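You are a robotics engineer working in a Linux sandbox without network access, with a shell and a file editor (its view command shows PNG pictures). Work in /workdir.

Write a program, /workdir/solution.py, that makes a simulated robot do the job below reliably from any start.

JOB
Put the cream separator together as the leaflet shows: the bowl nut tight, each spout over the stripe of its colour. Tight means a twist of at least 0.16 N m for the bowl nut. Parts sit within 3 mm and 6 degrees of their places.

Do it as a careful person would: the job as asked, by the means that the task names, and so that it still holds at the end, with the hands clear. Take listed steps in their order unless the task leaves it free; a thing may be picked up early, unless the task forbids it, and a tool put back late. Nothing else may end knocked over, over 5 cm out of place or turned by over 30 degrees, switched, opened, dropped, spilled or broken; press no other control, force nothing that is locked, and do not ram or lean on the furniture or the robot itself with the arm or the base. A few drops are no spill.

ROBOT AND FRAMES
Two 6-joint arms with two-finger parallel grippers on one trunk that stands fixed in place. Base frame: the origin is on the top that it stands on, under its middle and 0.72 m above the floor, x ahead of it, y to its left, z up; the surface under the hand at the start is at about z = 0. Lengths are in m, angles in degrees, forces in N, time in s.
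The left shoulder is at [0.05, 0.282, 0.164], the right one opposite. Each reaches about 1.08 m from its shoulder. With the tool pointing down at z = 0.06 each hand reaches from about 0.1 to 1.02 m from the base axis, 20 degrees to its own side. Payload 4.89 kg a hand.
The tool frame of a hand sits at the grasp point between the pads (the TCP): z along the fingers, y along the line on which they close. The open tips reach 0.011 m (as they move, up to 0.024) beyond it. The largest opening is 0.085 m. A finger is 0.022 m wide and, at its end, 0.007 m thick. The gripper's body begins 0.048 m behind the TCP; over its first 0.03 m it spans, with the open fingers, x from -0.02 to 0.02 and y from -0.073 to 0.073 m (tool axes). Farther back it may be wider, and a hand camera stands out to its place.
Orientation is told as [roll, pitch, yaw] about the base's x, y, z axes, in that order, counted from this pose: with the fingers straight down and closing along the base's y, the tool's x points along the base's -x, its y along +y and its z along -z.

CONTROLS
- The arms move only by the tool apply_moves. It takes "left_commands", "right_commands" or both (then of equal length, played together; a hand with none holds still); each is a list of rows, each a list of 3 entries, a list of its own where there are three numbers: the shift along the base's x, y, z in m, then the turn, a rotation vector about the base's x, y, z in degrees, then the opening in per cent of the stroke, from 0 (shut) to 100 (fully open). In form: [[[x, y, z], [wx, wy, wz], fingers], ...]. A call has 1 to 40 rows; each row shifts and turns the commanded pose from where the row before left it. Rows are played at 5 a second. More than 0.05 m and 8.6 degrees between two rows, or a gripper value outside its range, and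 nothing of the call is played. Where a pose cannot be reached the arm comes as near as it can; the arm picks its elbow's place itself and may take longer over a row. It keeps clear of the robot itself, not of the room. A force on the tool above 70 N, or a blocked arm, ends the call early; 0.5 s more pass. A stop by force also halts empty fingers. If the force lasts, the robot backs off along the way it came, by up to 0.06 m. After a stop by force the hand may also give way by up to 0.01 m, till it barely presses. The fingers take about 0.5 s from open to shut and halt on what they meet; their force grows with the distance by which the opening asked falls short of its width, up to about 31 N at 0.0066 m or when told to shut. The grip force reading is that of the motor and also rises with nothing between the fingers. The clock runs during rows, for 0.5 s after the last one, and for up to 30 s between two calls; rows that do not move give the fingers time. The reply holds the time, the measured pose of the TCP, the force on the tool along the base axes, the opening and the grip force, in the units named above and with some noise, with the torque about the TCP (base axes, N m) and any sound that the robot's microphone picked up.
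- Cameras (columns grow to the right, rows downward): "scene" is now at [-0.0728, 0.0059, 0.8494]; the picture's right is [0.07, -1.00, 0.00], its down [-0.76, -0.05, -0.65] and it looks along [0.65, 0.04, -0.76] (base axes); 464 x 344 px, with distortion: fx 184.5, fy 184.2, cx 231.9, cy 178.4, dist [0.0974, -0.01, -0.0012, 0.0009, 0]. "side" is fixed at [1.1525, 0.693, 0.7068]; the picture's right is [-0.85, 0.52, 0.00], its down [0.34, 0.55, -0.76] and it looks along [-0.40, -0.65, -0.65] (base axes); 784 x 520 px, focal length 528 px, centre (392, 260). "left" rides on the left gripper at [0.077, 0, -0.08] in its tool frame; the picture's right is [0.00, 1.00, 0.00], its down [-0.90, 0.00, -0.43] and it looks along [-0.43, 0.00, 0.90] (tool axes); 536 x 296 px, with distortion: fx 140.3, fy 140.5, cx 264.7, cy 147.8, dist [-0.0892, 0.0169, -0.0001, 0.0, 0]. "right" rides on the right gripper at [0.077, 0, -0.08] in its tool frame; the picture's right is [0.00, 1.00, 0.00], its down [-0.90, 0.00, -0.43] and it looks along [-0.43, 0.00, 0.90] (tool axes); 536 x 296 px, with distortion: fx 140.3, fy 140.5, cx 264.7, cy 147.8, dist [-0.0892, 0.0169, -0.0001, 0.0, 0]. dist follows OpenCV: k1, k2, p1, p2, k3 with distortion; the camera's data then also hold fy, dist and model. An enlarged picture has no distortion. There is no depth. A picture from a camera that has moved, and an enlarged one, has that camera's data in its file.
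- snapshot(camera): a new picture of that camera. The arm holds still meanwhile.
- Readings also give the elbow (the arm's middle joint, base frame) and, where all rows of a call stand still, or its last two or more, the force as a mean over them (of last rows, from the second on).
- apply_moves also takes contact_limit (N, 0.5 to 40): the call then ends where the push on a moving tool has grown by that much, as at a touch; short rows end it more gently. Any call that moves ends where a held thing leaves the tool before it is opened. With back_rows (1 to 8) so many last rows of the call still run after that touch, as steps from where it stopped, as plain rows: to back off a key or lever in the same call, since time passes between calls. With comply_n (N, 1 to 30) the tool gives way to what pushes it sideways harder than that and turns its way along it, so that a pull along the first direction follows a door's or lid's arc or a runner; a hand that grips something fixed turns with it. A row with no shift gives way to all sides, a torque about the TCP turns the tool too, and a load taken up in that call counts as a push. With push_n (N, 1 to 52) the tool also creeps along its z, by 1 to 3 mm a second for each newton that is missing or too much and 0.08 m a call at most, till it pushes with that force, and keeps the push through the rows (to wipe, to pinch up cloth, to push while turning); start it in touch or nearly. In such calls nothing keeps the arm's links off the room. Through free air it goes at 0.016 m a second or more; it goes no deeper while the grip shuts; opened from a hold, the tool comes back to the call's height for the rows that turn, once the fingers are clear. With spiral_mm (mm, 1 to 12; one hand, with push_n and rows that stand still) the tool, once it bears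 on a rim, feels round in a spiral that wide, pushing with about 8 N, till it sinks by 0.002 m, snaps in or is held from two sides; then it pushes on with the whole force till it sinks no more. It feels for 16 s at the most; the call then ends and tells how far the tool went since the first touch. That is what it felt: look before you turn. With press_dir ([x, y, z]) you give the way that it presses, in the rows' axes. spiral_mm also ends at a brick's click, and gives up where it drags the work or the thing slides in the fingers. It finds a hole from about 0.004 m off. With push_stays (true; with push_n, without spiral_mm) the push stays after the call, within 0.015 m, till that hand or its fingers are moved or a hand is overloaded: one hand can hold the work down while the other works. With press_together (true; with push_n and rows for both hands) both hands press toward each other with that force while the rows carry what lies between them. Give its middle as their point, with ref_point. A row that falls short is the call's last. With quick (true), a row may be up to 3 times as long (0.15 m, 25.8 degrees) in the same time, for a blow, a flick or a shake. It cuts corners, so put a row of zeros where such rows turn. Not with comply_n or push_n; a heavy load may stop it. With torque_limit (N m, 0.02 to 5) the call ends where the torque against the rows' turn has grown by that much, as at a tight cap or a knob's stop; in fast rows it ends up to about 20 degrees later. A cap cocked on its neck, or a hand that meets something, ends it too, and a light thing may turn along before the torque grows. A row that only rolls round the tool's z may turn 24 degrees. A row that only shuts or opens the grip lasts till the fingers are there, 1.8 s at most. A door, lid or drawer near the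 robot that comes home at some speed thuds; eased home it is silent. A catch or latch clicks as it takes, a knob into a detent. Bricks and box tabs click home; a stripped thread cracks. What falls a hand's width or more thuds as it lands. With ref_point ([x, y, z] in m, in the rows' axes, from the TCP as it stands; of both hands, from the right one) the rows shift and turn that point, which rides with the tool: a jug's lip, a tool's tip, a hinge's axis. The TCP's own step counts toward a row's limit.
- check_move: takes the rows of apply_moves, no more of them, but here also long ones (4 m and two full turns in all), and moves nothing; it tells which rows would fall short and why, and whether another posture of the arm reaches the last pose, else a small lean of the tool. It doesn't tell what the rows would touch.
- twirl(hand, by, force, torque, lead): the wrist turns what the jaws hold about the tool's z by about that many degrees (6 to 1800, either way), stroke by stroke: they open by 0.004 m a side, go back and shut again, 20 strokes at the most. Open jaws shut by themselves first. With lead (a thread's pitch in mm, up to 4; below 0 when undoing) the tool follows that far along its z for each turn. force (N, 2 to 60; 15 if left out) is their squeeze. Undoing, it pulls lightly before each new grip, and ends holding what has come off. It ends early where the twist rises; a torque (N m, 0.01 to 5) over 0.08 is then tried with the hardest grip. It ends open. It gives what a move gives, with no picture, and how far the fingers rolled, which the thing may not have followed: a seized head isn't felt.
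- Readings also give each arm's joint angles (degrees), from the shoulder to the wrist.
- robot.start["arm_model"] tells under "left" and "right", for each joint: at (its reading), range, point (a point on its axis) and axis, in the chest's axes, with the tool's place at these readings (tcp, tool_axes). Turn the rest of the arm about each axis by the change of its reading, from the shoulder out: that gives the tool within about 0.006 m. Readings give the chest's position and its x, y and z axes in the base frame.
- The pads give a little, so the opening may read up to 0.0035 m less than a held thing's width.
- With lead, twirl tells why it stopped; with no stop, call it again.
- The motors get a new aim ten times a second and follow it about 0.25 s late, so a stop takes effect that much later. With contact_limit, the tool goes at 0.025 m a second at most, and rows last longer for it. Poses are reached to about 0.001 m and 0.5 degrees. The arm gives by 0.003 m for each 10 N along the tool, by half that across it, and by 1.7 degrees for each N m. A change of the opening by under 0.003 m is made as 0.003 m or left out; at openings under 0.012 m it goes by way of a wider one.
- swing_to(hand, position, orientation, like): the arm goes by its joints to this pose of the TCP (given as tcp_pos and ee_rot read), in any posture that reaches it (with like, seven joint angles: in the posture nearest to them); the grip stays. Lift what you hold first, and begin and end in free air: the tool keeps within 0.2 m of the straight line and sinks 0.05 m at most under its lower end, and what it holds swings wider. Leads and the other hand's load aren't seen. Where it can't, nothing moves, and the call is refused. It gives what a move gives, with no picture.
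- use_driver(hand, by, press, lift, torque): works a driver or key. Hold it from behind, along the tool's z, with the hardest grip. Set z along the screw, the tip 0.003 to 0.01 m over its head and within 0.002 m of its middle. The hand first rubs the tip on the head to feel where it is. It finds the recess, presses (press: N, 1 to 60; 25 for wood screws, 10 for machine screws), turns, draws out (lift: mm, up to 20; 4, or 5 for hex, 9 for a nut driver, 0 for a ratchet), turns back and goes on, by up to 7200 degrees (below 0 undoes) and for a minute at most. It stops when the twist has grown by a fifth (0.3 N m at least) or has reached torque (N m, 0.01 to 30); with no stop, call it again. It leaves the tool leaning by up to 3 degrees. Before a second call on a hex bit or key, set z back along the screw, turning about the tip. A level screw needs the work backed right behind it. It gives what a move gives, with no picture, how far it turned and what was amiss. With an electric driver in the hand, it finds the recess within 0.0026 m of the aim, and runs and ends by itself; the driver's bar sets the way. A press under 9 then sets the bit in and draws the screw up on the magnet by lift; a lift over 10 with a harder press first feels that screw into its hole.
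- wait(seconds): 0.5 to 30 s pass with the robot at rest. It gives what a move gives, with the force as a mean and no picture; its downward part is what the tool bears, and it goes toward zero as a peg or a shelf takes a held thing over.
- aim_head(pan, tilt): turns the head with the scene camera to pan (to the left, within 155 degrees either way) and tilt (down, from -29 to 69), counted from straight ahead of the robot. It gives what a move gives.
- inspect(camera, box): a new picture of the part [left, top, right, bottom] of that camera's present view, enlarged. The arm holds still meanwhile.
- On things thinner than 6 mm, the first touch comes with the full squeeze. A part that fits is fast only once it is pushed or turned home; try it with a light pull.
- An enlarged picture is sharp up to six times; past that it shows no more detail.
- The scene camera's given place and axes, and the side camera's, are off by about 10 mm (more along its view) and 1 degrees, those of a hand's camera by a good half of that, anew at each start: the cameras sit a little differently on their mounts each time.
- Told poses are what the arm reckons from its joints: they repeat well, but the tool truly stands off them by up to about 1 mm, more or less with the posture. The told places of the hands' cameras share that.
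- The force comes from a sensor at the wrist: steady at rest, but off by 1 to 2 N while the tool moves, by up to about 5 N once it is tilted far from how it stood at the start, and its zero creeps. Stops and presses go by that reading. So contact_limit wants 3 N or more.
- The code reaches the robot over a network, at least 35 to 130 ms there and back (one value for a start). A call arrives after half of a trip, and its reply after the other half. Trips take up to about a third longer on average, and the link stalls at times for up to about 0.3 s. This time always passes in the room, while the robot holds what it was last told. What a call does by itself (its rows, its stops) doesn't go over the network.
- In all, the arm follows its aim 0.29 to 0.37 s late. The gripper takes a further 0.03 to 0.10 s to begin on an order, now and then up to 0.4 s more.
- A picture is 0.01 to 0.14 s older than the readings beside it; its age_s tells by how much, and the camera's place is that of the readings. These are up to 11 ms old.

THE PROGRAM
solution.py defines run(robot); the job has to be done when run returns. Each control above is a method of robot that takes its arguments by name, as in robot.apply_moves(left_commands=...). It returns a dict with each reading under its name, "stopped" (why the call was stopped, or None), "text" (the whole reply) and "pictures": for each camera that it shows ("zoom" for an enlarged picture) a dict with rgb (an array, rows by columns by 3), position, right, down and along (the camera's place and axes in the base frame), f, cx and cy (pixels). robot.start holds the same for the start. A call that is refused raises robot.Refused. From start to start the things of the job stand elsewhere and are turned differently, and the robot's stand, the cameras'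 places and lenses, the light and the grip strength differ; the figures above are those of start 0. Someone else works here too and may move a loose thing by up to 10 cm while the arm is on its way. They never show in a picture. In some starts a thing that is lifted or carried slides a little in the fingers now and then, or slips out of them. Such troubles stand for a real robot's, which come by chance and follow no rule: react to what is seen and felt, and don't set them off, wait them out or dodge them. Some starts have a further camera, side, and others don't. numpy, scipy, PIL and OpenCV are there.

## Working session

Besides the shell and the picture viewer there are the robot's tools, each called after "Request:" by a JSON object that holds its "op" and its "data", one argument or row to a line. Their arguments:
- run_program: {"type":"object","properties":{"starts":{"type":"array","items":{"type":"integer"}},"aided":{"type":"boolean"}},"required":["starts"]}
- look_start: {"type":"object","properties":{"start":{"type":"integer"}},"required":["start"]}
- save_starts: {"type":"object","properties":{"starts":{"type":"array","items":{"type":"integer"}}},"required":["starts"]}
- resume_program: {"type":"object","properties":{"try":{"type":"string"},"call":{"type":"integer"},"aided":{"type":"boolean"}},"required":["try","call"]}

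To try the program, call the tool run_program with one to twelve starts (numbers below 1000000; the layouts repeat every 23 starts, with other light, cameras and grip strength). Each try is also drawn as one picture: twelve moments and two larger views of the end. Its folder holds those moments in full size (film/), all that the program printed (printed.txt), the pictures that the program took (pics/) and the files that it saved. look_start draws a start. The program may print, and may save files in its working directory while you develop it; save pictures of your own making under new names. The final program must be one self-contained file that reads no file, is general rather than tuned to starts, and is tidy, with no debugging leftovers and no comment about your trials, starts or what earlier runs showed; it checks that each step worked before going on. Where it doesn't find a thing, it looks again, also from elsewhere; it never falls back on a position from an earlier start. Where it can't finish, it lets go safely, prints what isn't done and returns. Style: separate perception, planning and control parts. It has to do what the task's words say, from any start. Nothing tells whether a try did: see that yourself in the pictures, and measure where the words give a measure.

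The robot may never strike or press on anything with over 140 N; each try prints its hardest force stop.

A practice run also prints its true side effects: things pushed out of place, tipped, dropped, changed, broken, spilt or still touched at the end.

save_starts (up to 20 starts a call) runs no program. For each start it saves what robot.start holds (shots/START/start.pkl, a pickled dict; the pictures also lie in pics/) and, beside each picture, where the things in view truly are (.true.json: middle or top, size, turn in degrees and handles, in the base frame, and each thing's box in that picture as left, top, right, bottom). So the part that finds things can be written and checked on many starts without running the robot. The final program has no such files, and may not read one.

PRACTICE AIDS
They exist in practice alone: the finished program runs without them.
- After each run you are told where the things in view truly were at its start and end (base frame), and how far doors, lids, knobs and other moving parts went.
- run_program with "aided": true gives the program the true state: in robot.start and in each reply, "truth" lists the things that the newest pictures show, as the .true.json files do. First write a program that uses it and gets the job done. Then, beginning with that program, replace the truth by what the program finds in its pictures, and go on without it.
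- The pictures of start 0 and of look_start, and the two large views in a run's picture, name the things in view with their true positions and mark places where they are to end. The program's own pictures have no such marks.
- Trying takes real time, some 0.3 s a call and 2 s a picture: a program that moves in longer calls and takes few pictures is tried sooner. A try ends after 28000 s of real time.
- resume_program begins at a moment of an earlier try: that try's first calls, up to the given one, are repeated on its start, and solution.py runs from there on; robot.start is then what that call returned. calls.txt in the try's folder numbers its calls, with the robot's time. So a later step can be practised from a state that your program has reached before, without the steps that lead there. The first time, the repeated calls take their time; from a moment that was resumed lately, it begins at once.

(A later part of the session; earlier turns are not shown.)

```bash
cd /workdir; grep -n -B40 -A12 "left the tool" runs/031_start77/dev.txt | cut -c1-190 | sed -n 1,120p; cat tmp/x_disc2.py
```

```text
132- 118  239.3   L49 confirm NUT s0.64 n57 d(-0.5,1.5,-1.3) a0.0 tilt0.0
133- 119  243.9     r 17c (835.7,-255.5,65.6) [14.9 -0.2 -0.3] w70.0 F[0.3, 0.0, 0.0] Mz0.02 
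134- 120  243.9   L50 confirm DISC s0.82 n311 d(-0.1,0.3,0.1) a0.0 tilt0.0 | true(0.5,-0.8,0.9) tilt 0
135- 121  246.2     r 7c (835.5,-255.5,36.6) [15.4  0.3 -0.3] w70.0 F[-0.1, -0.1, 0.2] Mz0.01 
136- 122  247.4     r 1 (835.6,-255.5,36.8) [15.4  0.4  0.1] w56.1 F[0.3, 0.0, 0.0] Mz0.01 
137- 123  249.7     r 7 (835.1,-255.8,140.3) [15.4  0.4  0.2] w56.1 F[0.4, -0.1, -0.7] Mz-0.01 
138- 124  251.3     r 3 (777.6,-157.6,191.9) [15.3  0.3 -0.3] w56.1 F[0.3, -0.4, -0.4] Mz0.0 
139- 125  253.3     r 6 (777.8,-157.9,211.7) [15.3 43.1  0.1] w56.1 F[-1.2, -1.3, 1.0] Mz0.09 
140- 126  254.8     r 3 (777.8,-157.6,211.6) [15.3 43.1  0.1] w68.0 F[-1.1, -1.6, 1.4] Mz0.11  heard: thud
141- 127  257.0     r 7 (777.8,-157.5,212.1) [15.2  0.  -0.3] w46.0 F[0.6, -0.1, -0.1] Mz0.0 
142- 127  257.0 !!!! INJECT carry 1
143- 127  257.0 !!!! it slipped out of the fingers
144- 128  258.4     r 1 (777.7,-157.7,211.9) [15.2  0.  -0.3] w84.7 F[0.6, 0.1, -0.3] Mz0.0 
145- 129  259.5     r 2 (788.6,-156.3,216.2) [10.  -0.1 -0.3] w84.7 F[-0.2, -0.3, -0.2] Mz0.0 
146- 131  263.6     r 16 (779.1,-151.7,215.7) [1.301e+02 1.000e-01 1.000e-01] w84.7 F[0.2, -0.3, -0.4] Mz0.0 
147- 133  271.0     r 32 (779.8,-161.5,215.8) [-110.2    0.2   -0. ] w84.7 F[0.6, 0.4, 0.2] Mz0.0 
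148- 134  271.0 strays L51 cone disc 3v s0.65 n314 (828.7,-142.4,10.0) tilt 0 | true(1.2,-0.6,-0.3) tilt 0 ; s0.22 n315 (912.6,-243.1,21.7) tilt 34 ; s0.31 n135 (898.8,-21.0,19.9) tilt 173 [
149- 135  281.5     r 17 (856.1,-137.1,129.3) [10.4 -0.2  0.1] w84.7 F[0.3, 0.0, 0.1] Mz0.01 
150- 137  285.9     r 17 (811.1,-120.8,129.9) [130.4   0.2   0.2] w84.7 F[0.5, 0.0, -0.5] Mz0.01 
151- 138  285.9 strays L52 cone disc 5v s0.76 n886 (829.2,-142.6,10.0) tilt 0 | true(0.7,-0.4,-0.3) tilt 0 [1.8s]
152- 138  285.9   L53 confirm NUT s0.59 n150 d(-0.8,-0.0,2.1) a0.0 tilt0.0
153- 138  285.9 fitting cone disc NONE [2.2s]
154- 138  285.9 fitting cone disc right [15. -0.  0.]>[15. -0.  0.] from (835.0,-255.4,22.0) t0>0 drop 0.016 c0.0,1.0 [7.3s]
155- 138  285.9 relay cone disc right [-75. -45.   0.]>[-90. -45.   0.] from (829.2,-142.6,10.0) t0>0 drop 0.006 c0.0,0.5 [9.9s]
156- 139  307.7     r 34 (831.7,-152.6,158.4) [-74.8 -44.9  -0.1] w84.7 F[0.1, 0.1, -2.7] Mz0.04 
157- 140  307.7   L54 confirm DISC s0.85 n357 d(-0.2,0.8,-1.4) a0.0 tilt0.0 | true(0.9,-1.2,1.2) tilt 0
158- 141  307.7   L55 confirm DISC s0.00 n0 d(-7.3,-7.3,0.0) a0.0 tilt0.0 | true(8.1,6.7,0.9) tilt 0
159- 141  307.7 confirm cone disc None [0.0s]
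160- 141  307.7   L56 confirm TOP_CONE s0.69 n20 d(0.5,-0.2,-0.1) a0.0 tilt0.0 | true(0.3,-0.5,2.0) tilt 0
161- 141  307.7 confirm green top cone None [0.0s]
162- 141  307.7   L57 confirm NUT s0.58 n45 d(0.0,0.3,-0.9) a0.0 tilt0.0
163- 141  307.7   L58 confirm FLOAT s0.62 n112 d(-0.1,0.6,1.1) a0.0 tilt0.0
164- 142  313.2     r 22c (831.3,-150.9,65.6) [-74.8 -44.9  -0.1] w84.7 F[0.1, 0.2, -2.6] Mz0.04 
165- 143  313.2   L59 confirm DISC s0.81 n357 d(-0.0,-0.3,0.1) a0.0 tilt0.0 | true(1.0,-0.9,1.1) tilt 0
166- 144  315.2     r 5c (831.2,-151.0,45.3) [-75.2 -45.4   0. ] w84.7 F[0.9, -0.1, -2.7] Mz0.12 
167- 145  316.5     r 1 (832.5,-151.9,50.1) [-75.2 -45.5   0.2] w15.6 F[-0.1, -1.2, 7.5] Mz0.11 
168- 146  318.7     r 7 (831.5,-150.9,153.5) [-75.2 -45.4   0. ] w16.1 F[0.3, 0.1, -2.8] Mz0.03 
169- 147  320.3     r 4 (834.7,-264.4,154.2) [-90.  -44.8   0.2] w16.1 F[0.1, 0.2, -1.8] Mz0.01 
170- 148  324.9     r 19c (835.0,-264.6,65.4) [-90.  -44.9   0.2] w16.1 F[-0.6, 0.0, -1.6] Mz-0.06 
171- 149  326.0     r 1 (835.1,-265.2,66.8) [-89.9 -44.9   0.2] w0.0 F[1.0, -0.6, 1.2] Mz0.03 
172: 150  327.2     r 6 (835.1,-263.8,104.6) [-90.  -44.9   0.2] w0.0 F[0.4, 0.1, -2.2] Mz0.04 STOP stopped in row 3 (right hand): the held thing left the tool; the commanded pose is now the
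173: 150  327.2 !!!! the right arm stopped short: stopped in row 3 (right hand): the held thing left the tool; the commanded pose is now the measured one
174- 150  327.2 fitting cone disc right [15. -0. -0.]>[15. -0.  0.] from (835.0,-255.4,22.0) t0>0 drop 0.016 c0.0,1.0 [7.7s]
175- 151  336.2     r 3 (834.9,-263.9,144.3) [-90.  -44.9   0.2] w0.0 F[-0.4, -0.5, -2.6] Mz-0.04 
176- 152  337.8     r 1 (834.9,-263.9,144.2) [-90.  -44.9   0.2] w70.0 F[-0.4, -0.3, -2.8] Mz-0.04 
177- 153  341.8     r 16 (834.7,-255.0,141.7) [15.1 -0.   0. ] w70.0 F[0.6, 0.6, -0.5] Mz0.01 
178- 154  341.8   L60 confirm DISC s0.14 n394 d(-0.6,-3.1,2.1) a0.0 tilt0.0 | true(86.6,2.5,-2.3) tilt 0
179- 154  341.8 confirm cone disc False [0.0s]
180- 154  341.8 !!!! the cone disc is not where it was
181- 155  343.1     r 1 (834.7,-255.0,141.6) [15.1  0.1  0. ] w85.1 F[0.7, 0.2, -0.3] Mz0.01 
182- 156  344.5     r 3 (840.1,-255.8,216.0) [ 2.1  0.1 -0.1] w85.1 F[0.2, 0.2, -0.9] Mz-0.01 
183- 158  348.8     r 17 (832.4,-250.8,215.9) [1.225e+02 1.000e-01 2.000e-01] w85.1 F[1.1, -0.2, 0.3] Mz0.0 
184- 160  356.1     r 32 (832.6,-259.9,215.6) [-118.    -0.2   -0.2] w85.1 F[0.4, 0.0, 0.1] Mz0.0 
185- 161  356.1 strays L61 cone disc 3v s0.66 n334 (829.9,-141.6,10.0) tilt 0 | true(1.0,-0.4,-0.3) tilt 0 ; s0.23 n329 (846.4,-339.9,23.4) tilt 37 ; s0.22 n297 (914.5,-334.1,20.6) tilt 35 [
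186- 162  366.8     r 18 (857.4,-137.8,129.2) [10.7 -0.2 -0.1] w85.1 F[0.5, 0.2, 0.0] Mz0.01 
187- 164  371.0     r 16 (812.7,-119.9,130.0) [130.2  -0.2   0. ] w85.1 F[1.0, -0.1, -0.4] Mz0.01 
188- 165  371.0 strays L62 cone disc 5v s0.75 n905 (830.0,-141.5,10.0) tilt 0 | true(1.0,-0.5,-0.3) tilt 0 [1.4s]
189- 165  371.0   L63 confirm NUT s0.64 n154 d(0.1,-0.1,0.5) a0.0 tilt0.0
190- 165  371.0 fitting cone disc NONE [2.2s]
191- 165  371.0 fitting cone disc right [15. -0.  0.]>[15. -0.  0.] from (835.0,-255.4,22.0) t0>0 drop 0.016 c0.0,1.0 [6.9s]
192- 165  371.0 relay cone disc right [-75. -45.   0.]>[-90. -45.   0.] from (830.0,-141.5,10.0) t0>0 drop 0.006 c0.0,0.5 [9.3s]
193- 166  391.8     r 34 (831.9,-150.9,157.8) [-75.1 -44.8  -0.1] w85.1 F[0.2, -0.4, -2.5] Mz0.03 
194- 167  391.8   L64 confirm DISC s0.86 n357 d(-0.2,0.7,-1.5) a0.0 tilt0.0 | true(1.1,-1.1,1.2) tilt 0
195- 168  391.8   L65 confirm DISC s0.00 n0 d(-7.3,-7.3,0.0) a0.0 tilt0.0 | true(8.1,6.6,0.9) tilt 0
196- 168  391.8 confirm cone disc None [0.0s]
197- 168  391.8   L66 confirm TOP_CONE s0.68 n20 d(-0.0,-0.1,-0.1) a0.0 tilt0.0 | true(0.7,-0.6,2.0) tilt 0
198- 168  391.8 confirm green top cone None [0.0s]
199- 168  391.8   L67 confirm NUT s0.62 n45 d(-0.3,0.3,-1.2) a0.0 tilt0.0
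200- 168  391.8   L68 confirm FLOAT s0.65 n112 d(-0.8,0.2,1.5) a0.0 tilt0.0
201- 169  397.4     r 22c (832.5,-150.2,66.9) [-75.  -44.8  -0. ] w85.1 F[0.7, 0.3, -2.3] Mz0.1 
202- 170  397.4   L69 confirm DISC s0.81 n357 d(0.1,-0.3,0.2) a0.0 tilt0.0 | true(1.1,-0.9,1.0) tilt 0
203- 171  399.5     r 6c (832.9,-150.0,46.3) [-75.  -45.3   0.1] w85.1 F[0.5, 0.1, -2.4] Mz0.08 
204- 172  400.8     r 1 (833.6,-151.2,50.3) [-75.  -45.4   0.2] w16.1 F[0.9, -1.0, 5.7] Mz0.04 
205- 173  403.0     r 7 (832.1,-149.9,153.5) [-75.  -45.3   0.1] w16.1 F[1.0, -0.1, -2.6] Mz0.09 
206- 174  404.6     r 4 (835.3,-265.1,153.5) [-90.2 -45.    0. ] w16.1 F[-0.2, 0.1, -2.5] Mz-0.03 
207- 175  409.1     r 19c (835.5,-265.0,65.5) [-90.1 -45.   -0.1] w16.1 F[-0.6, -0.2, -2.0] Mz-0.04 
208- 176  410.3     r 1 (835.7,-265.4,66.8) [-89.7 -44.9   0.1] w0.0 F[-1.4, -2.2, 1.0] Mz-0.03 
209: 177  411.4     r 6 (835.8,-265.2,104.1) [-89.8 -44.9   0.2] w0.0 F[-0.4, -0.1, -2.5] Mz-0.04 STOP stopped in row 3 (right hand): the held thing left the tool; the commanded pose is now 
210: 177  411.4 !!!! the right arm stopped short: stopped in row 3 (right hand): the held thing left the tool; the commanded pose is now the measured one
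211- 177  411.4 fitting cone disc right [15. -0. -0.]>[15. -0.  0.] from (835.0,-255.4,22.0) t0>0 drop 0.016 c0.0,1.0 [6.6s]
212- 178  419.4     r 3 (835.5,-265.2,144.3) [-89.8 -44.9   0.2] w0.0 F[-0.2, -0.2, -2.6] Mz-0.03 
213- 179  420.7     r 1 (835.5,-265.2,144.1) [-89.7 -44.9   0.1] w70.4 F[0.0, -0.3, -2.7] Mz-0.01 
214- 180  424.7     r 16 (835.4,-254.8,142.5) [15.   0.   0.1] w70.4 F[0.3, -0.4, -0.2] Mz0.0 
215- 181  424.7   L70 confirm DISC s0.12 n373 d(0.3,-3.1,1.4) a0.0 tilt0.0 | true(85.7,2.5,-1.6) tilt 0
216- 181  424.7 confirm cone disc False [0.0s]
217- 181  424.7 !!!! the cone disc is not where it was
218- 182  426.0     r 1 (835.4,-254.9,142.5) [15.   0.   0.1] w85.1 F[0.4, -0.3, -0.3] Mz-0.01 
219- 183  427.4     r 3 (839.9,-256.2,216.2) [ 2.2 -0.1 -0. ] w85.1 F[0.4, -0.1, -0.5] Mz-0.01 
220- 185  431.7     r 17 (833.6,-250.6,216.0) [1.221e+02 0.000e+00 1.000e-01] w85.1 F[0.8, -0.3, 0.3] Mz-0.01 
221- 187  438.8     r 31 (831.4,-259.7,216.4) [-117.3    0.2   -0.2] w85.1 F[0.4, 0.6, 0.2] Mz-0.01 
222- 188  438.8 strays L71 cone disc 3v s0.68 n337 (832.2,-140.6,10.0) tilt 0 | true(0.8,-0.4,-0.3) tilt 0 ; s0.28 n151 (851.4,-345.5,10.5) tilt 8 ; s0.20 n274 (756.8,-332.7,22.2) tilt 41 [5
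223- 189  449.0     r 17 (859.9,-136.4,128.0) [10.4 -0.3  0. ] w85.1 F[0.5, -0.1, 0.0] Mz0.01 
224- 191  453.3     r 17 (813.2,-119.1,130.2) [1.304e+02 4.000e-01 1.000e-01] w85.1 F[0.8, 0.0, 0.0] Mz0.01 
225- 192  453.3 strays L72 cone disc 5v s0.75 n914 (832.5,-140.4,10.0) tilt 0 | true(0.5,-0.6,-0.3) tilt 0 [1.5s]
226- 192  453.3   L73 confirm NUT s0.65 n158 d(0.1,0.1,0.3) a0.0 tilt0.0
227- 192  453.3 fitting cone disc NONE [2.1s]
228- 192  453.3 fitting cone disc right [15. -0.  0.]>[15. -0.  0.] from (835.0,-255.4,22.0) t0>0 drop 0.016 c0.0,1.0 [6.8s]
229- 192  453.3 relay cone disc right [-75. -45.   0.]>[-90. -45.   0.] from (832.5,-140.4,10.0) t0>0 drop 0.006 c0.0,0.5 [9.5s]
230- 193  474.3     r 34 (835.2,-148.4,159.3) [-74.7 -45.1   0.2] w85.1 F[0.6, -0.2, -2.4] Mz0.07 
231- 194  474.3   L74 confirm DISC s0.84 n357 d(-0.1,0.4,-1.5) a0.0 tilt0.0 | true(0.5,-1.0,1.2) tilt 0
232- 195  474.3   L75 confirm DISC s0.00 n0 d(-7.2,-7.2,0.0) a0.0 tilt0.0 | true(8.0,6.6,0.9) tilt 0
233- 195  474.3 confirm cone disc None [0.0s]
234- 195  474.3   L76 confirm TOP_CONE s0.64 n16 d(0.4,-0.3,-0.1) a0.0 tilt0.0 | true(0.3,-0.4,2.0) tilt 0
235- 195  474.3 confirm green top cone None [0.0s]
236- 195  474.3   L77 confirm NUT s0.56 n39 d(-0.0,0.2,-0.8) a0.0 tilt0.0
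237- 195  474.3   L78 confirm FLOAT s0.64 n112 d(-0.6,0.0,1.2) a0.0 tilt0.0
238- 196  479.4     r 20c (835.5,-148.6,66.0) [-75.3 -45.2  -0.2] w85.1 F[0.5, 0.0, -2.2] Mz0.09 
239- 197  479.4   L79 confirm DISC s0.80 n357 d(0.1,0.1,0.2) a0.0 tilt0.0 | true(0.4,-1.1,1.0) tilt 0
240- 198  481.6     r 6c (835.4,-149.7,46.2) [-75.3 -45.2  -0.2] w85.1 F[0.5, 0.2, -2.5] Mz0.1 
241- 199  483.1     r 1 (835.7,-150.3,50.4) [-75.2 -44.8   0. ] w15.6 F[0.8, -1.4, 5.5] Mz0.06 
242- 200  485.3     r 7 (834.9,-149.4,154.7) [-75.3 -44.7  -0.2] w16.1 F[0.0, 0.3, -2.7] Mz0.01 
243- 201  486.9     r 4 (835.2,-264.4,153.4) [-89.8 -45.3   0.3] w16.1 F[-0.4, 0.3, -2.4] Mz0.0 
244- 202  491.5     r 19c (835.4,-264.0,65.1) [-89.8 -44.7  -0.2] w16.1 F[-0.1, -0.6, -1.9] Mz-0.01 
245- 203  492.8     r 1 (834.8,-264.9,66.8) [-89.8 -44.9  -0.2] w0.0 F[-1.4, 0.3, 3.2] Mz-0.01 
246: 204  493.9     r 6 (834.7,-264.8,103.5) [-89.9 -44.7  -0.2] w0.0 F[-0.2, 0.1, -2.4] Mz-0.02 STOP stopped in row 3 (right hand): the held thing left the tool; the commanded pose is now t
247: 204  493.9 !!!! the right arm stopped short: stopped in row 3 (right hand): the held thing left the tool; the commanded pose is now the measured one
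248- 204  493.9 fitting cone disc right [15. -0. -0.]>[15. -0.  0.] from (835.0,-255.4,22.0) t0>0 drop 0.016 c0.0,1.0 [6.9s]
249- 205  502.2     r 3 (835.0,-264.9,143.6) [-89.8 -44.7  -0.2] w0.0 F[-0.5, 0.2, -2.4] Mz-0.05 
250- 206  503.6     r 1 (835.0,-265.0,143.5) [-89.8 -44.7  -0.2] w70.4 F[-0.3, -0.3, -2.7] Mz-0.02 
251- 207  507.5     r 16 (834.4,-256.2,142.5) [14.9 -0.1  0. ] w70.4 F[-0.1, -0.2, 0.1] Mz-0.01 
def experiment(job):
    h = job.crew.hands['right']; rb = h.robot; h.opening = .068
    def rd(tag=''):
        return f"{tag} z{h.pose.p[2]*1000:.1f} w{h.width*1000:.1f} Fz{h.reading('contact_force')[2]:.1f} gf{h.reading('grasp_force')}"
    def true():
        h.pictures(drum(spot[0] * [1, 1, 0], .05, .05)); ts = [t for t in _D.truth if t['name'] == 'cone disc']
        t = min(ts, key=lambda t: gap(t['centre'], spot[0])); spot[0] = np.array(t['centre']); return t
    def raw(rows, **k):
        r = h.call('apply_moves', right_commands=[[[0, 0, dz], [0, 0, 0], 100 * w / STROKE] for dz, w in rows], **k); h.opening = rows[-1][1]
        odd = [l[:150] for l in r['text'].split('\n') if not l.startswith(('left_', 'right_', 'time', 'chest', 'head', 'left joints', 'right joints', 'stops so', 'hardest'))]
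        return ' '.join(l for l in odd if 'asked' not in l)
    spot = [np.array([.743, -.146, .018])]; print(true())

    def corner(yaw, pitch, d, w, r=0):
        R = tool_axes(yaw, pitch); p = np.array([np.sign(pitch) * .011, 0, finger_reach(w)])
        return Pose(np.array([*spot[0][:2], .0262 - d]) + R[:, 1] * r - R @ p, R)
    def lift(opening):
        raw([(.005, h.opening)] * 6); t = true(); print('   lifted', rd(), t['centre'], t['tilt'])
        up = t['centre'][2] > .035
        if up:
            raw([(.03, h.opening), (-.03, h.opening)] * 3); t = true(); print('   shaken', rd(), t['centre'], t['tilt'])
        raw([(-.005, h.opening)] * 5, contact_limit=4); raw([(0, opening)]); raw([(.01, opening)] * 3); t = true(); print('   left', t['centre'], t['tilt'])
    yaw = -90
    h.go(Pose((.743, -.146, .2), tool_axes(0, 0)), Pose((.743, -.146, .2), tool_axes(yaw, 0)), Pose((.743, -.16, .14), tool_axes(yaw, -45)))
    for kind, pitch, d in (('in', -45, .005), ('in', -45, .0035), ('wall', -45, .003), ('wall', -45, .005), ('in', -30, .003), ('in', -45, .0065)):
        try:
            print(kind, pitch, d)
            op = 0.0 if kind == 'in' else .014
            tool = corner(yaw, pitch, d, .005, 0 if kind == 'in' else .0148)
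            h.go(tool.raised(.03), step=.02); raw([(0, op)]); print('   touched', h.feel(tool), rd(), _mm(h.pose.p - tool.p))
            o = raw([(0, .016 if kind == 'in' else 0)]); print(rd('   gripped'), o, _mm(h.pose.p - tool.p))
            lift(op)
        except Trouble as e: print('trouble', e); raw([(.02, h.opening)])
```

```bash
cd /workdir; cat src/40_scene.py
```

```text
# --------------------------------------------------------------------------- perception: the scene

SEEN = 0.24
ENOUGH_EDGE = 25
UPRIGHT, OVERTURNED = 4, 50
STRIPE_WIDTH = 32
STRIPE_RINGS = ((0.0595, 0.063, 2), (0.058, 0.066, 1.5), (0.053, 0.0702, 0), (0.0505, 0.0702, 0))


@dataclass(eq=False)
class Thing:
    """A thing where it was last seen. It is lost once a picture shows that it is no longer there.
    Its misses are the grips that failed: the points where the fingers shut, with the tool's axes."""
    kind: Kind
    pose: Pose
    lost: bool = False
    misses: list = field(default_factory=list)

    @property
    def solid(self):
        return self.kind.shape, self.pose

    @property
    def middle(self):
        return self.pose.out(self.kind.body.middle)

    @property
    def points(self):
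        return self.pose.out(self.kind.shape.skin)

    def shares_place(self, other):
        """Whether the two stand round one axis, though neither belongs in the other."""
        return gap(self.middle, other.middle) < 0.012 and not (self.kind is stopper and other.kind is holder and self.pose.tilt < 10)

    def overlaps(self, other):
        points = other.pose.into(self.pose.out(self.kind.body.skin))
        return 0.012 < gap(self.middle, other.middle) < 0.25 and other.kind.shape.distance(points).min() < -0.0015

    @property
    def misses_here(self):
        return [miss for miss in self.misses if gap(miss.p, self.middle) < 0.04]


def hues(colours):
    logs = np.log(colours + 8)
    return logs[..., [0, 2]] - logs[..., [1]]


def framing(views, point):
    return [view for view in views if view.frames(point, -15)] or views


def squared(kind, pose):
    """The same pose, with a turn about the part's own axis that does not depend on how it was found."""
    if kind.has_tube:
        return pose
    if pose.tilt < OVERTURNED:
        return Pose(pose.p, between(UP, pose.axis))
    return Pose(pose.p, turn("z", heading(pose.axis)) @ turn("y", pose.tilt))


def rest_leeway(kind, pose):
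    if pose.tilt < UPRIGHT:
        return spread((4, 4, 1.2 * (kind is not dasher)), 0, 4 * kind.has_tube)
    return spread((4, 4, 0.5), 0.5, 6) if kind is stopper else spread((4, 4, 1.2), 2, 2)


def hue_match(views, kind, pose, others):
    """How well the pictures show the colour of a kind of thing at a pose, from 0 to 1. Colours fade in a glare."""
    colours = np.vstack([np.zeros((0, 3)), *(view.colours(kind.shape, pose, others) for view in views)])
    if not len(colours):
        return 0.0
    glare = colours.max(1)
    dull = glare <= max(150, np.percentile(glare, 20))
    fade = np.clip((250 - np.median(glare[dull])) / 100, 0.3, 1)
    off = np.linalg.norm(np.median(hues(colours[dull]), axis=0) - fade * np.array(kind.hue))
    return np.exp(-0.5 * (max(0.0, off - 0.12) / 0.14) ** 2)


def piece_fit(views, shape, piece, pose, others):
    """How well the pictures show one piece of a shape."""
    return fit(views, piece, pose, spread(0.2), [(shape, pose), *others], reach=0.0005)


def rated(views, kind, found, others=()):
    """A fit whose support also counts how well the colour matches, and that each piece is there."""
    support, pose = found.support, found.pose
    for part in kind.shape.parts if len(kind.shape.pieces) > 1 else ():
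        piece = piece_fit(views, kind.shape, part, pose, others)
        if piece.count > found.count / 5:
            support = min(support, np.sqrt(found.support * piece.support))
    return Fit(pose, support * hue_match(views, kind, pose, others), found.count)


def turned_to_tube(views, kind, pose, turns, step, others=()):
    """A spout's pose, turned about its axis to where the pictures show its tube; unturned if they don't."""
    poses = [pose * Pose(R=turn("z", degrees)) for degrees in turns]
    scores = [scan(views, kind.shape.parts[1], at, np.zeros((1, 3)), step, [(kind.shape, at), *others])[0] for at in poses]
    return poses[np.argmax(scores)] if max(scores) > 0.08 else pose


def locate_part(views, kind, poses, spans, leeway, others, frame=None):
    """Locates a kind of thing as any shape, but minds that a spout's tube may be turned further off."""
    found = locate(views, kind.shape, poses, spans, leeway, others, frame)
    if not kind.has_tube or not views:
        return found
    pose = turned_to_tube(views, kind, found.pose, np.arange(-15, 15.1, 0.5), 0.001, others)
    return max(found, fit(views, kind.shape, pose, leeway, others, frame), key=lambda one: one.support)


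def fit_rough(views, kind, rough, leeway, others=()):
    """The fit of a kind of thing near a rough pose; a spout's tube may point anywhere."""
    found = fit(views, kind.body, rough, leeway, others, reach=0.004)
    if not kind.has_tube or found.support < 0.8 * SEEN:
        return found
    turned = turned_to_tube(views, kind, found.pose, range(0, 360, 2), 0.003, others)
    return fit(views, kind.shape, turned, leeway, others, reach=0.004)


def rest_groups(kind):
    """Groups of like poses in which a kind of thing may have come to lie: upright, leaning on something or overturned."""
    yield [Pose(), Pose(UP * (kind.height - BOARD))][:1 + bool(kind.perch)]
    for tilt in (16, 32) * (kind is not stopper) + kind.falls:
        step = 30 if tilt < OVERTURNED else 15 if tilt < 180 else 360
        yield [kind.body.lying(np.zeros(3), direction, tilt) for direction in range(0, 360, step)]


def find_leaflet(views, tipped=0):
    """The fit of the leaflet on its easel, which may be tipped back by about some degrees."""
    bottom = (0.55, -0.35, EASEL_DEPTH * np.sin(np.radians(tipped)) - 0.001)
    poses = [Pose(bottom, turn("z", yaw) @ turn("y", -EASEL_LEAN - tipped)) for yaw in range(-12, 13, 4)]
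    shifts = lattice((0.12, 0.25, 0), 0.005)
    scores = np.array([scan(views, LEAFLET, pose, shifts, 0.005) for pose in poses])
    k, j = np.unravel_index(scores.argmax(), scores.shape)
    poses = [Pose(poses[k].p + shifts[j], turn("z", yaw) @ poses[k].R) for yaw in range(-5, 6)]
    found = locate(views, LEAFLET, poses, (0.02, 0.02, 0), spread((10, 10, 0), 0, 3))
    return fit(views, LEAFLET, found.pose, spread(10, 2, 2), reach=0.01) if tipped else found


def find_stripes(views, stand, solids):
    """The headings of the blue and the yellow stripe on the stand's red shoulder, or None."""
    outward = np.array([level(degrees) for degrees in range(360)])
    fading, blueness = np.zeros((2, 360)), np.zeros((2, 360))
    for view, (radius, height, slope) in product(views, STRIPE_RINGS):
        points, normals = stand.p + outward * radius + UP * height, unit(outward * slope + UP)
        shown = view.visible(points + normals * 0.001, normals, solids)
        shown &= (unit(view.camera.p - points) * normals).sum(1) > 0.2
        red, blue = hues(sample(view.rgb, view.project(points))).T
        blueness += [blue * shown, shown]
        for k in (1, 2, 3):
            both = np.roll(shown, k) & np.roll(shown, -k)
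            fading += [(np.roll(red, k) - np.roll(red, -k)) * both, both]
    fading, blueness = (total / np.maximum(count, 1) for total, count in (fading, blueness))
    sides = np.maximum([np.roll(fading, STRIPE_WIDTH // 2), -np.roll(fading, -STRIPE_WIDTH // 2)], 0)
    scores = np.sqrt(sides.prod(0))
    first = scores.argmax()
    second = (scores * (np.abs(wrap(np.arange(360) - first)) > STRIPE_WIDTH)).argmax()
    (less, yellow), (more, blue) = sorted((np.roll(blueness, 12 - k)[:25].mean(), k) for k in (first, second))
    return {milk_spout: blue, cream_spout: yellow} if scores[second] > 0.07 and more - less > 0.08 else None


def find_held(views, thing, tool, width, held_point, others):
    """The fit of a thing in the fingers, which may have slid there or turned about the held point.
    It has no support unless it lies against both pads."""
    frame, fits = Pose(tool.out(held_point), tool.R), []
    for span, swings in ((0.005, (-4, 0, 4)), (0.016, range(-30, 31, 6))):
        poses = [frame * Pose(R=turn("y", swing)) * frame.inverse() * thing.pose for swing in swings]
        found = locate_part(views, thing.kind, poses, (span,) * 3, spread((3, 1.5, 3), (2.5, 5), 3), others, frame)
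        skin = tool.into(found.pose.out(thing.kind.body.skin))
        found.support *= all(abs(pad.distance(skin).min()) < 0.003 for pad in finger_blocks(width)[:2])
        fits.append(found)
        if found.support > 2 * SEEN:
            break
    return fits[-1] if fits[-1].support > fits[0].support + 0.1 else fits[0]


class Scene:
    """What is known of the table: the loose things, the stack from the stand up, and what never moves.
    The centre is the stand's place as both hands first found it."""

    def __init__(self):
        self.loose, self.stack, self.perches, self.furniture = [], [], [], {}
        self.board, self.spots, self.stripes, self.centre = None, [], None, np.zeros(3)

    def solids(self, *without):
        return self.perches + [thing.solid for thing in self.stack + self.loose if thing not in without]

    def without(self, thing):
        rest = copy(self)
        rest.loose = [other for other in self.loose if other is not thing]
        return rest

    def others(self, but):
        return [thing for thing in self.stack + self.loose if thing is not but and not thing.lost]

    def neighbours(self, thing, reach):
        return [other for other in self.others(thing) if other in self.loose and gap(other.middle, thing.middle) < reach]

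    def is_open(self, thing, but=None):
        """Whether a thing's place is not that of another one, and not under the furniture."""
        return not any(thing.shares_place(other) for other in self.others(but)) and not any(
            shape.pieces[0][0].hides(pose.into([thing.middle]), pose.into(thing.middle + UP))[0] for shape, pose in self.furniture.items())

    def is_free(self, thing, but=None):
        """Whether a thing can be at its place with all the others where they were last seen."""
        return self.is_open(thing, but) and not any(thing.overlaps(other) for other in self.others(but))

    def ground(self, points):
        """The height of the board or of the table under some points."""
        return BOARD * (PLANK.distance(self.board.into(points) * [1, 1, 0] - UP * 0.001) < 0)

    def settled(self, middle, direction):
        """The pose in which the stopper comes to lie with its middle over a point."""
        poses = [STOPPER.lying(middle, direction, tilt) for tilt in range(70, 104)]
        poses = [pose.raised((self.ground(points) - points[:, 2]).max()) for pose in poses for points in [pose.out(STOPPER.skin)]]
        return min(poses, key=lambda pose: pose.out(UP * STOPPER_BALANCE)[2])

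    def fit_lying_stopper(self, views, rough, span, turns, others=()):
        """The fit of the stopper near a rough pose: on the board, on the table or across the board's edge."""
        for span, turns in ((span, turns), (0.003, (-3, 0, 3))):
            poses = [self.settled(rough.out(STOPPER.middle) + [ahead * span, 0, 0], heading(rough.axis) + turned)
                     for ahead in (-0.6, 0, 0.6) for turned in turns]
            found = locate(views, STOPPER, poses, (span, span, 0), rest_leeway(stopper, rough), others, step=span / 8)
            rough = found.pose
        return found

    def lacks(self, kind):
        return sum(thing.kind is kind for thing in self.loose + self.stack) < kind.count

    def add(self, thing):
        self.loose.append(thing)
        if thing.kind.perch and abs(thing.pose.p[2] - thing.kind.height) < 0.005:
            self.perches.append((thing.kind.perch, Pose((*thing.pose.p[:2], BOARD))))

    def candidates(self, views, kind, region):
        """The likeliest free places in a region at which a kind of thing stands waiting, the best first."""
        waiting, fits = Pose(UP * kind.height), []
        for rough in sweep(views, kind.body, [waiting], region, kind.count + 5, lambda pose: self.is_free(Thing(kind, pose))):
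            near = framing(views, rough.out(kind.body.middle))
            fits.append(rated(near, kind, fit_rough(near, kind, rough, rest_leeway(kind, rough))))
        return sorted(fits, key=lambda found: -found.support)

    def add_waiting(self, views, kinds, region):
        """Adds the things of some kinds that the pictures show standing in a region."""
        offers = [(found, kind) for kind in kinds for found in self.candidates(views, kind, region)]
        for found, kind in sorted(offers, key=lambda offer: -offer[0].support):
            thing = Thing(kind, found.pose)
            if found.support > SEEN and self.lacks(kind) and self.is_free(thing):
                self.add(thing)

    def fit_stray(self, views, thing, rough):
        """The fit near a rough pose of a thing that may lie anyhow."""
        kind, others = thing.kind, self.solids(thing)
        views = framing(views, rough.out(kind.body.middle))
        if kind is stopper and rough.tilt > OVERTURNED:
            found = self.fit_lying_stopper(views, rough, 0.016, (-6, 0, 6, 174, 180, 186), others)
        else:
            found = fit_rough(views, kind, rough, spread(4, 10, 10), others)
        if found.pose.tilt < UPRIGHT:
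            upright = Pose(found.pose.p, turn("z", found.pose.yaw))
            found = fit(views, kind.shape, upright, rest_leeway(kind, upright), others)
            sunk = self.ground(found.pose.p[None])[0] - found.pose.p[2]
            found.pose = found.pose.raised(sunk * (abs(sunk) < 0.003))
        return rated(views, kind, replace(found, pose=squared(kind, found.pose)), others)

    def strays(self, views, thing, region):
        """The likeliest places in a region of a thing that may lie anyhow, the best first. It may have pushed others aside."""
        def is_open(pose):
            return self.is_open(Thing(thing.kind, pose), thing)

        def merit(found):
            there = replace(thing, pose=found.pose)
            return found.support * found.count ** 0.5 * 0.7 ** (len(there.misses_here) + (not self.is_free(there, thing)))

        fits = [self.fit_stray(views, thing, rough) for group in rest_groups(thing.kind)
                for rough in sweep(views, thing.kind.body, group, region, 5 + len(group) // 3, is_open, self.ground)]
        best, middle = [], thing.kind.body.middle
        for found in sorted((found for found in fits if found.support > SEEN / 2), key=merit, reverse=True):
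            if is_open(found.pose) and all(gap(found.pose.out(middle), other.pose.out(middle)) > 0.02 for other in best):
                best.append(found)
        return best

    def mark_stand(self, views, region):
        """Whether one of the pictures, which need not agree closely, shows the stand; it then begins the stack."""
        fits = [found for view in views for found in self.candidates([view], base, region)[:1] if found.count > 6 * ENOUGH_EDGE]
        best = max(fits, key=lambda found: found.support, default=None)
        if best and best.support > 1.3 * SEEN:
            self.stack = [Thing(base, Pose((*best.pose.p[:2], BOARD)))]
        return bool(self.stack)

    def mark_dasher(self, views, region):
        """Whether the pictures show the dasher in a region."""
        found = [found for found in self.candidates(views, dasher, region)[:1] if found.support > SEEN]
        if found:
            self.furniture[DASHER_BLADES] = found[0].pose
        return bool(found)

    def mark_leaflet(self, views):
        """Whether the pictures show the leaflet standing."""
        found = views and find_leaflet(views)
        if found and found.support > max(SEEN, find_leaflet(views, 42).support - SEEN):
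            self.furniture[LEAFLET_ROOM] = found.pose
        return LEAFLET_ROOM in self.furniture

    def mark_board(self, views):
        """Finds the board round the stand, and keeps the arms off the clutter beside it and by the trunk."""
        self.board = locate(views, DRYING_BOARD, [self.stack[0].pose], (0.01, 0.01, 0), spread((2, 2, 0), 0, 0.2), self.solids()).pose
        self.furniture[DRYING_BOARD] = self.board.raised(TIP_FLOOR)
        self.spots = [spot for spot in self.board.p + lattice((0.5, 0.8, 0), 0.03) if self.ground(drum(spot, 0.05, 0)).all()]
        left = self.board.out(PLANK.high)[1] + 0.05
        for low, high in (((0.135, -0.19, 0), (0.33, 0.3, 0.125)), ((0.3, left, 0), (1.1, 1.2, 0.16))):
            self.furniture[Shape(Block(low, high), spacing=0.1)] = Pose()

    def confirm(self, views, thing, span=0.008):
        """Whether the pictures show a thing near its place, which is then set right; None if they can't tell."""
        kind, others = thing.kind, self.solids(thing)
        if kind is stopper and thing.pose.tilt > OVERTURNED:
            found = self.fit_lying_stopper(views, thing.pose, span, (-8, -4, 0, 4, 8), others)
        else:
            found = locate_part(views, kind, [thing.pose], (span, span, 0), rest_leeway(kind, thing.pose), others)
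        if found.count < ENOUGH_EDGE:
            return None
        found = rated(views, kind, found, others)
        if found.support > SEEN:
            thing.pose = found.pose
        return bool(found.support > SEEN)

    def sight_stack(self, views, mouth, others):
        """Whether the pictures show the stack round a point near its place, which is then set right.
        The discs are left out of that: their rims lie too close together to be told apart."""
        origin = self.stack[0].pose
        shape = Shape(*((solid, origin.inverse() * thing.pose * place) for thing in self.stack if thing.kind is not disc
                        for solid, place in thing.kind.shape.pieces), spacing=0.02)
        others = others + [thing.solid for thing in self.stack if thing.kind is disc]
        found = locate(views, shape, [origin], (0.004, 0.004, 0), spread((1.5, 1.5, 0.7)), others, Pose(mouth))
        if found.count < ENOUGH_EDGE or found.support < SEEN:
            return False
        for thing in self.stack:
            thing.pose = thing.pose.shifted((found.pose.p - origin.p) * [1, 1, 0])
        return True

    def take_seat(self, views, thing, step):
        """Whether the pictures show a thing on its seat; it then joins the stack. Else it is taken to be
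        where they show it, or lost."""
        kind, seat, others = thing.kind, self.seat(step), self.solids(thing)
        for span in (0.002, 0.007):
            found = locate_part(views, kind, [seat.raised(0.007)], (span, span, 0.009), spread((1.2, 1.2, 4), 4, 4 * kind.has_tube), others)
            if found.support > 1.5 * SEEN:
                break
        pose, height = squared(kind, found.pose), found.pose.p[2] - seat.p[2]
        support = found.support * hue_match(views, kind, pose, others) ** 0.5
        if kind.has_tube:
            support = min(support, piece_fit(views, kind.shape, kind.shape.parts[1], pose, others).support)
        thing.lost = support < SEEN or height < (-0.0018 if self.stack[-1].kind is kind else -0.005)
        thing.pose = seat if thing.lost else pose
        askew = pose.tilt > 3.5 or kind.has_tube and abs(wrap(pose.yaw - seat.yaw)) > 2.8
        if thing.lost or height > step.doubt or gap(pose.p, seat.p) > min(step.doubt, 0.003) or askew:
            return False
        thing.pose = Pose(seat.p, turn("z", pose.yaw))
        self.loose.remove(thing)
        self.stack.append(thing)
        return True

    def seat(self, step):
        """The pose that a step's part is to end in."""
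        onto = next(thing for thing in self.stack if thing.kind is step.onto)
        yaw = self.stripes[step.kind] if step.kind.has_tube else 0
        return Pose((*onto.pose.p[:2], self.stack[0].pose.p[2] + step.seat), turn("z", yaw))

    def parts(self, step):
        """The loose things that a step can be done with: those that lean first, overturned and lost ones last."""
        things = [thing for thing in self.loose if thing.kind is step.kind]
        return sorted(things, key=lambda thing: (thing.lost, thing.pose.tilt > OVERTURNED, len(thing.misses_here),
                                                 thing.pose.tilt < UPRIGHT, gap(thing.pose.p, self.stack[0].pose.p)))

    def ahead(self, step):
        """The scene as it will be when a step's turn has come."""
        later = copy(self)
        later.stack = list(self.stack)
        for earlier in STEPS[len(self.stack) - 1:STEPS.index(step)]:
            later = later.without(next(iter(later.parts(earlier)), None))
            later.stack.append(Thing(earlier.kind, later.seat(earlier)))
        return later
```

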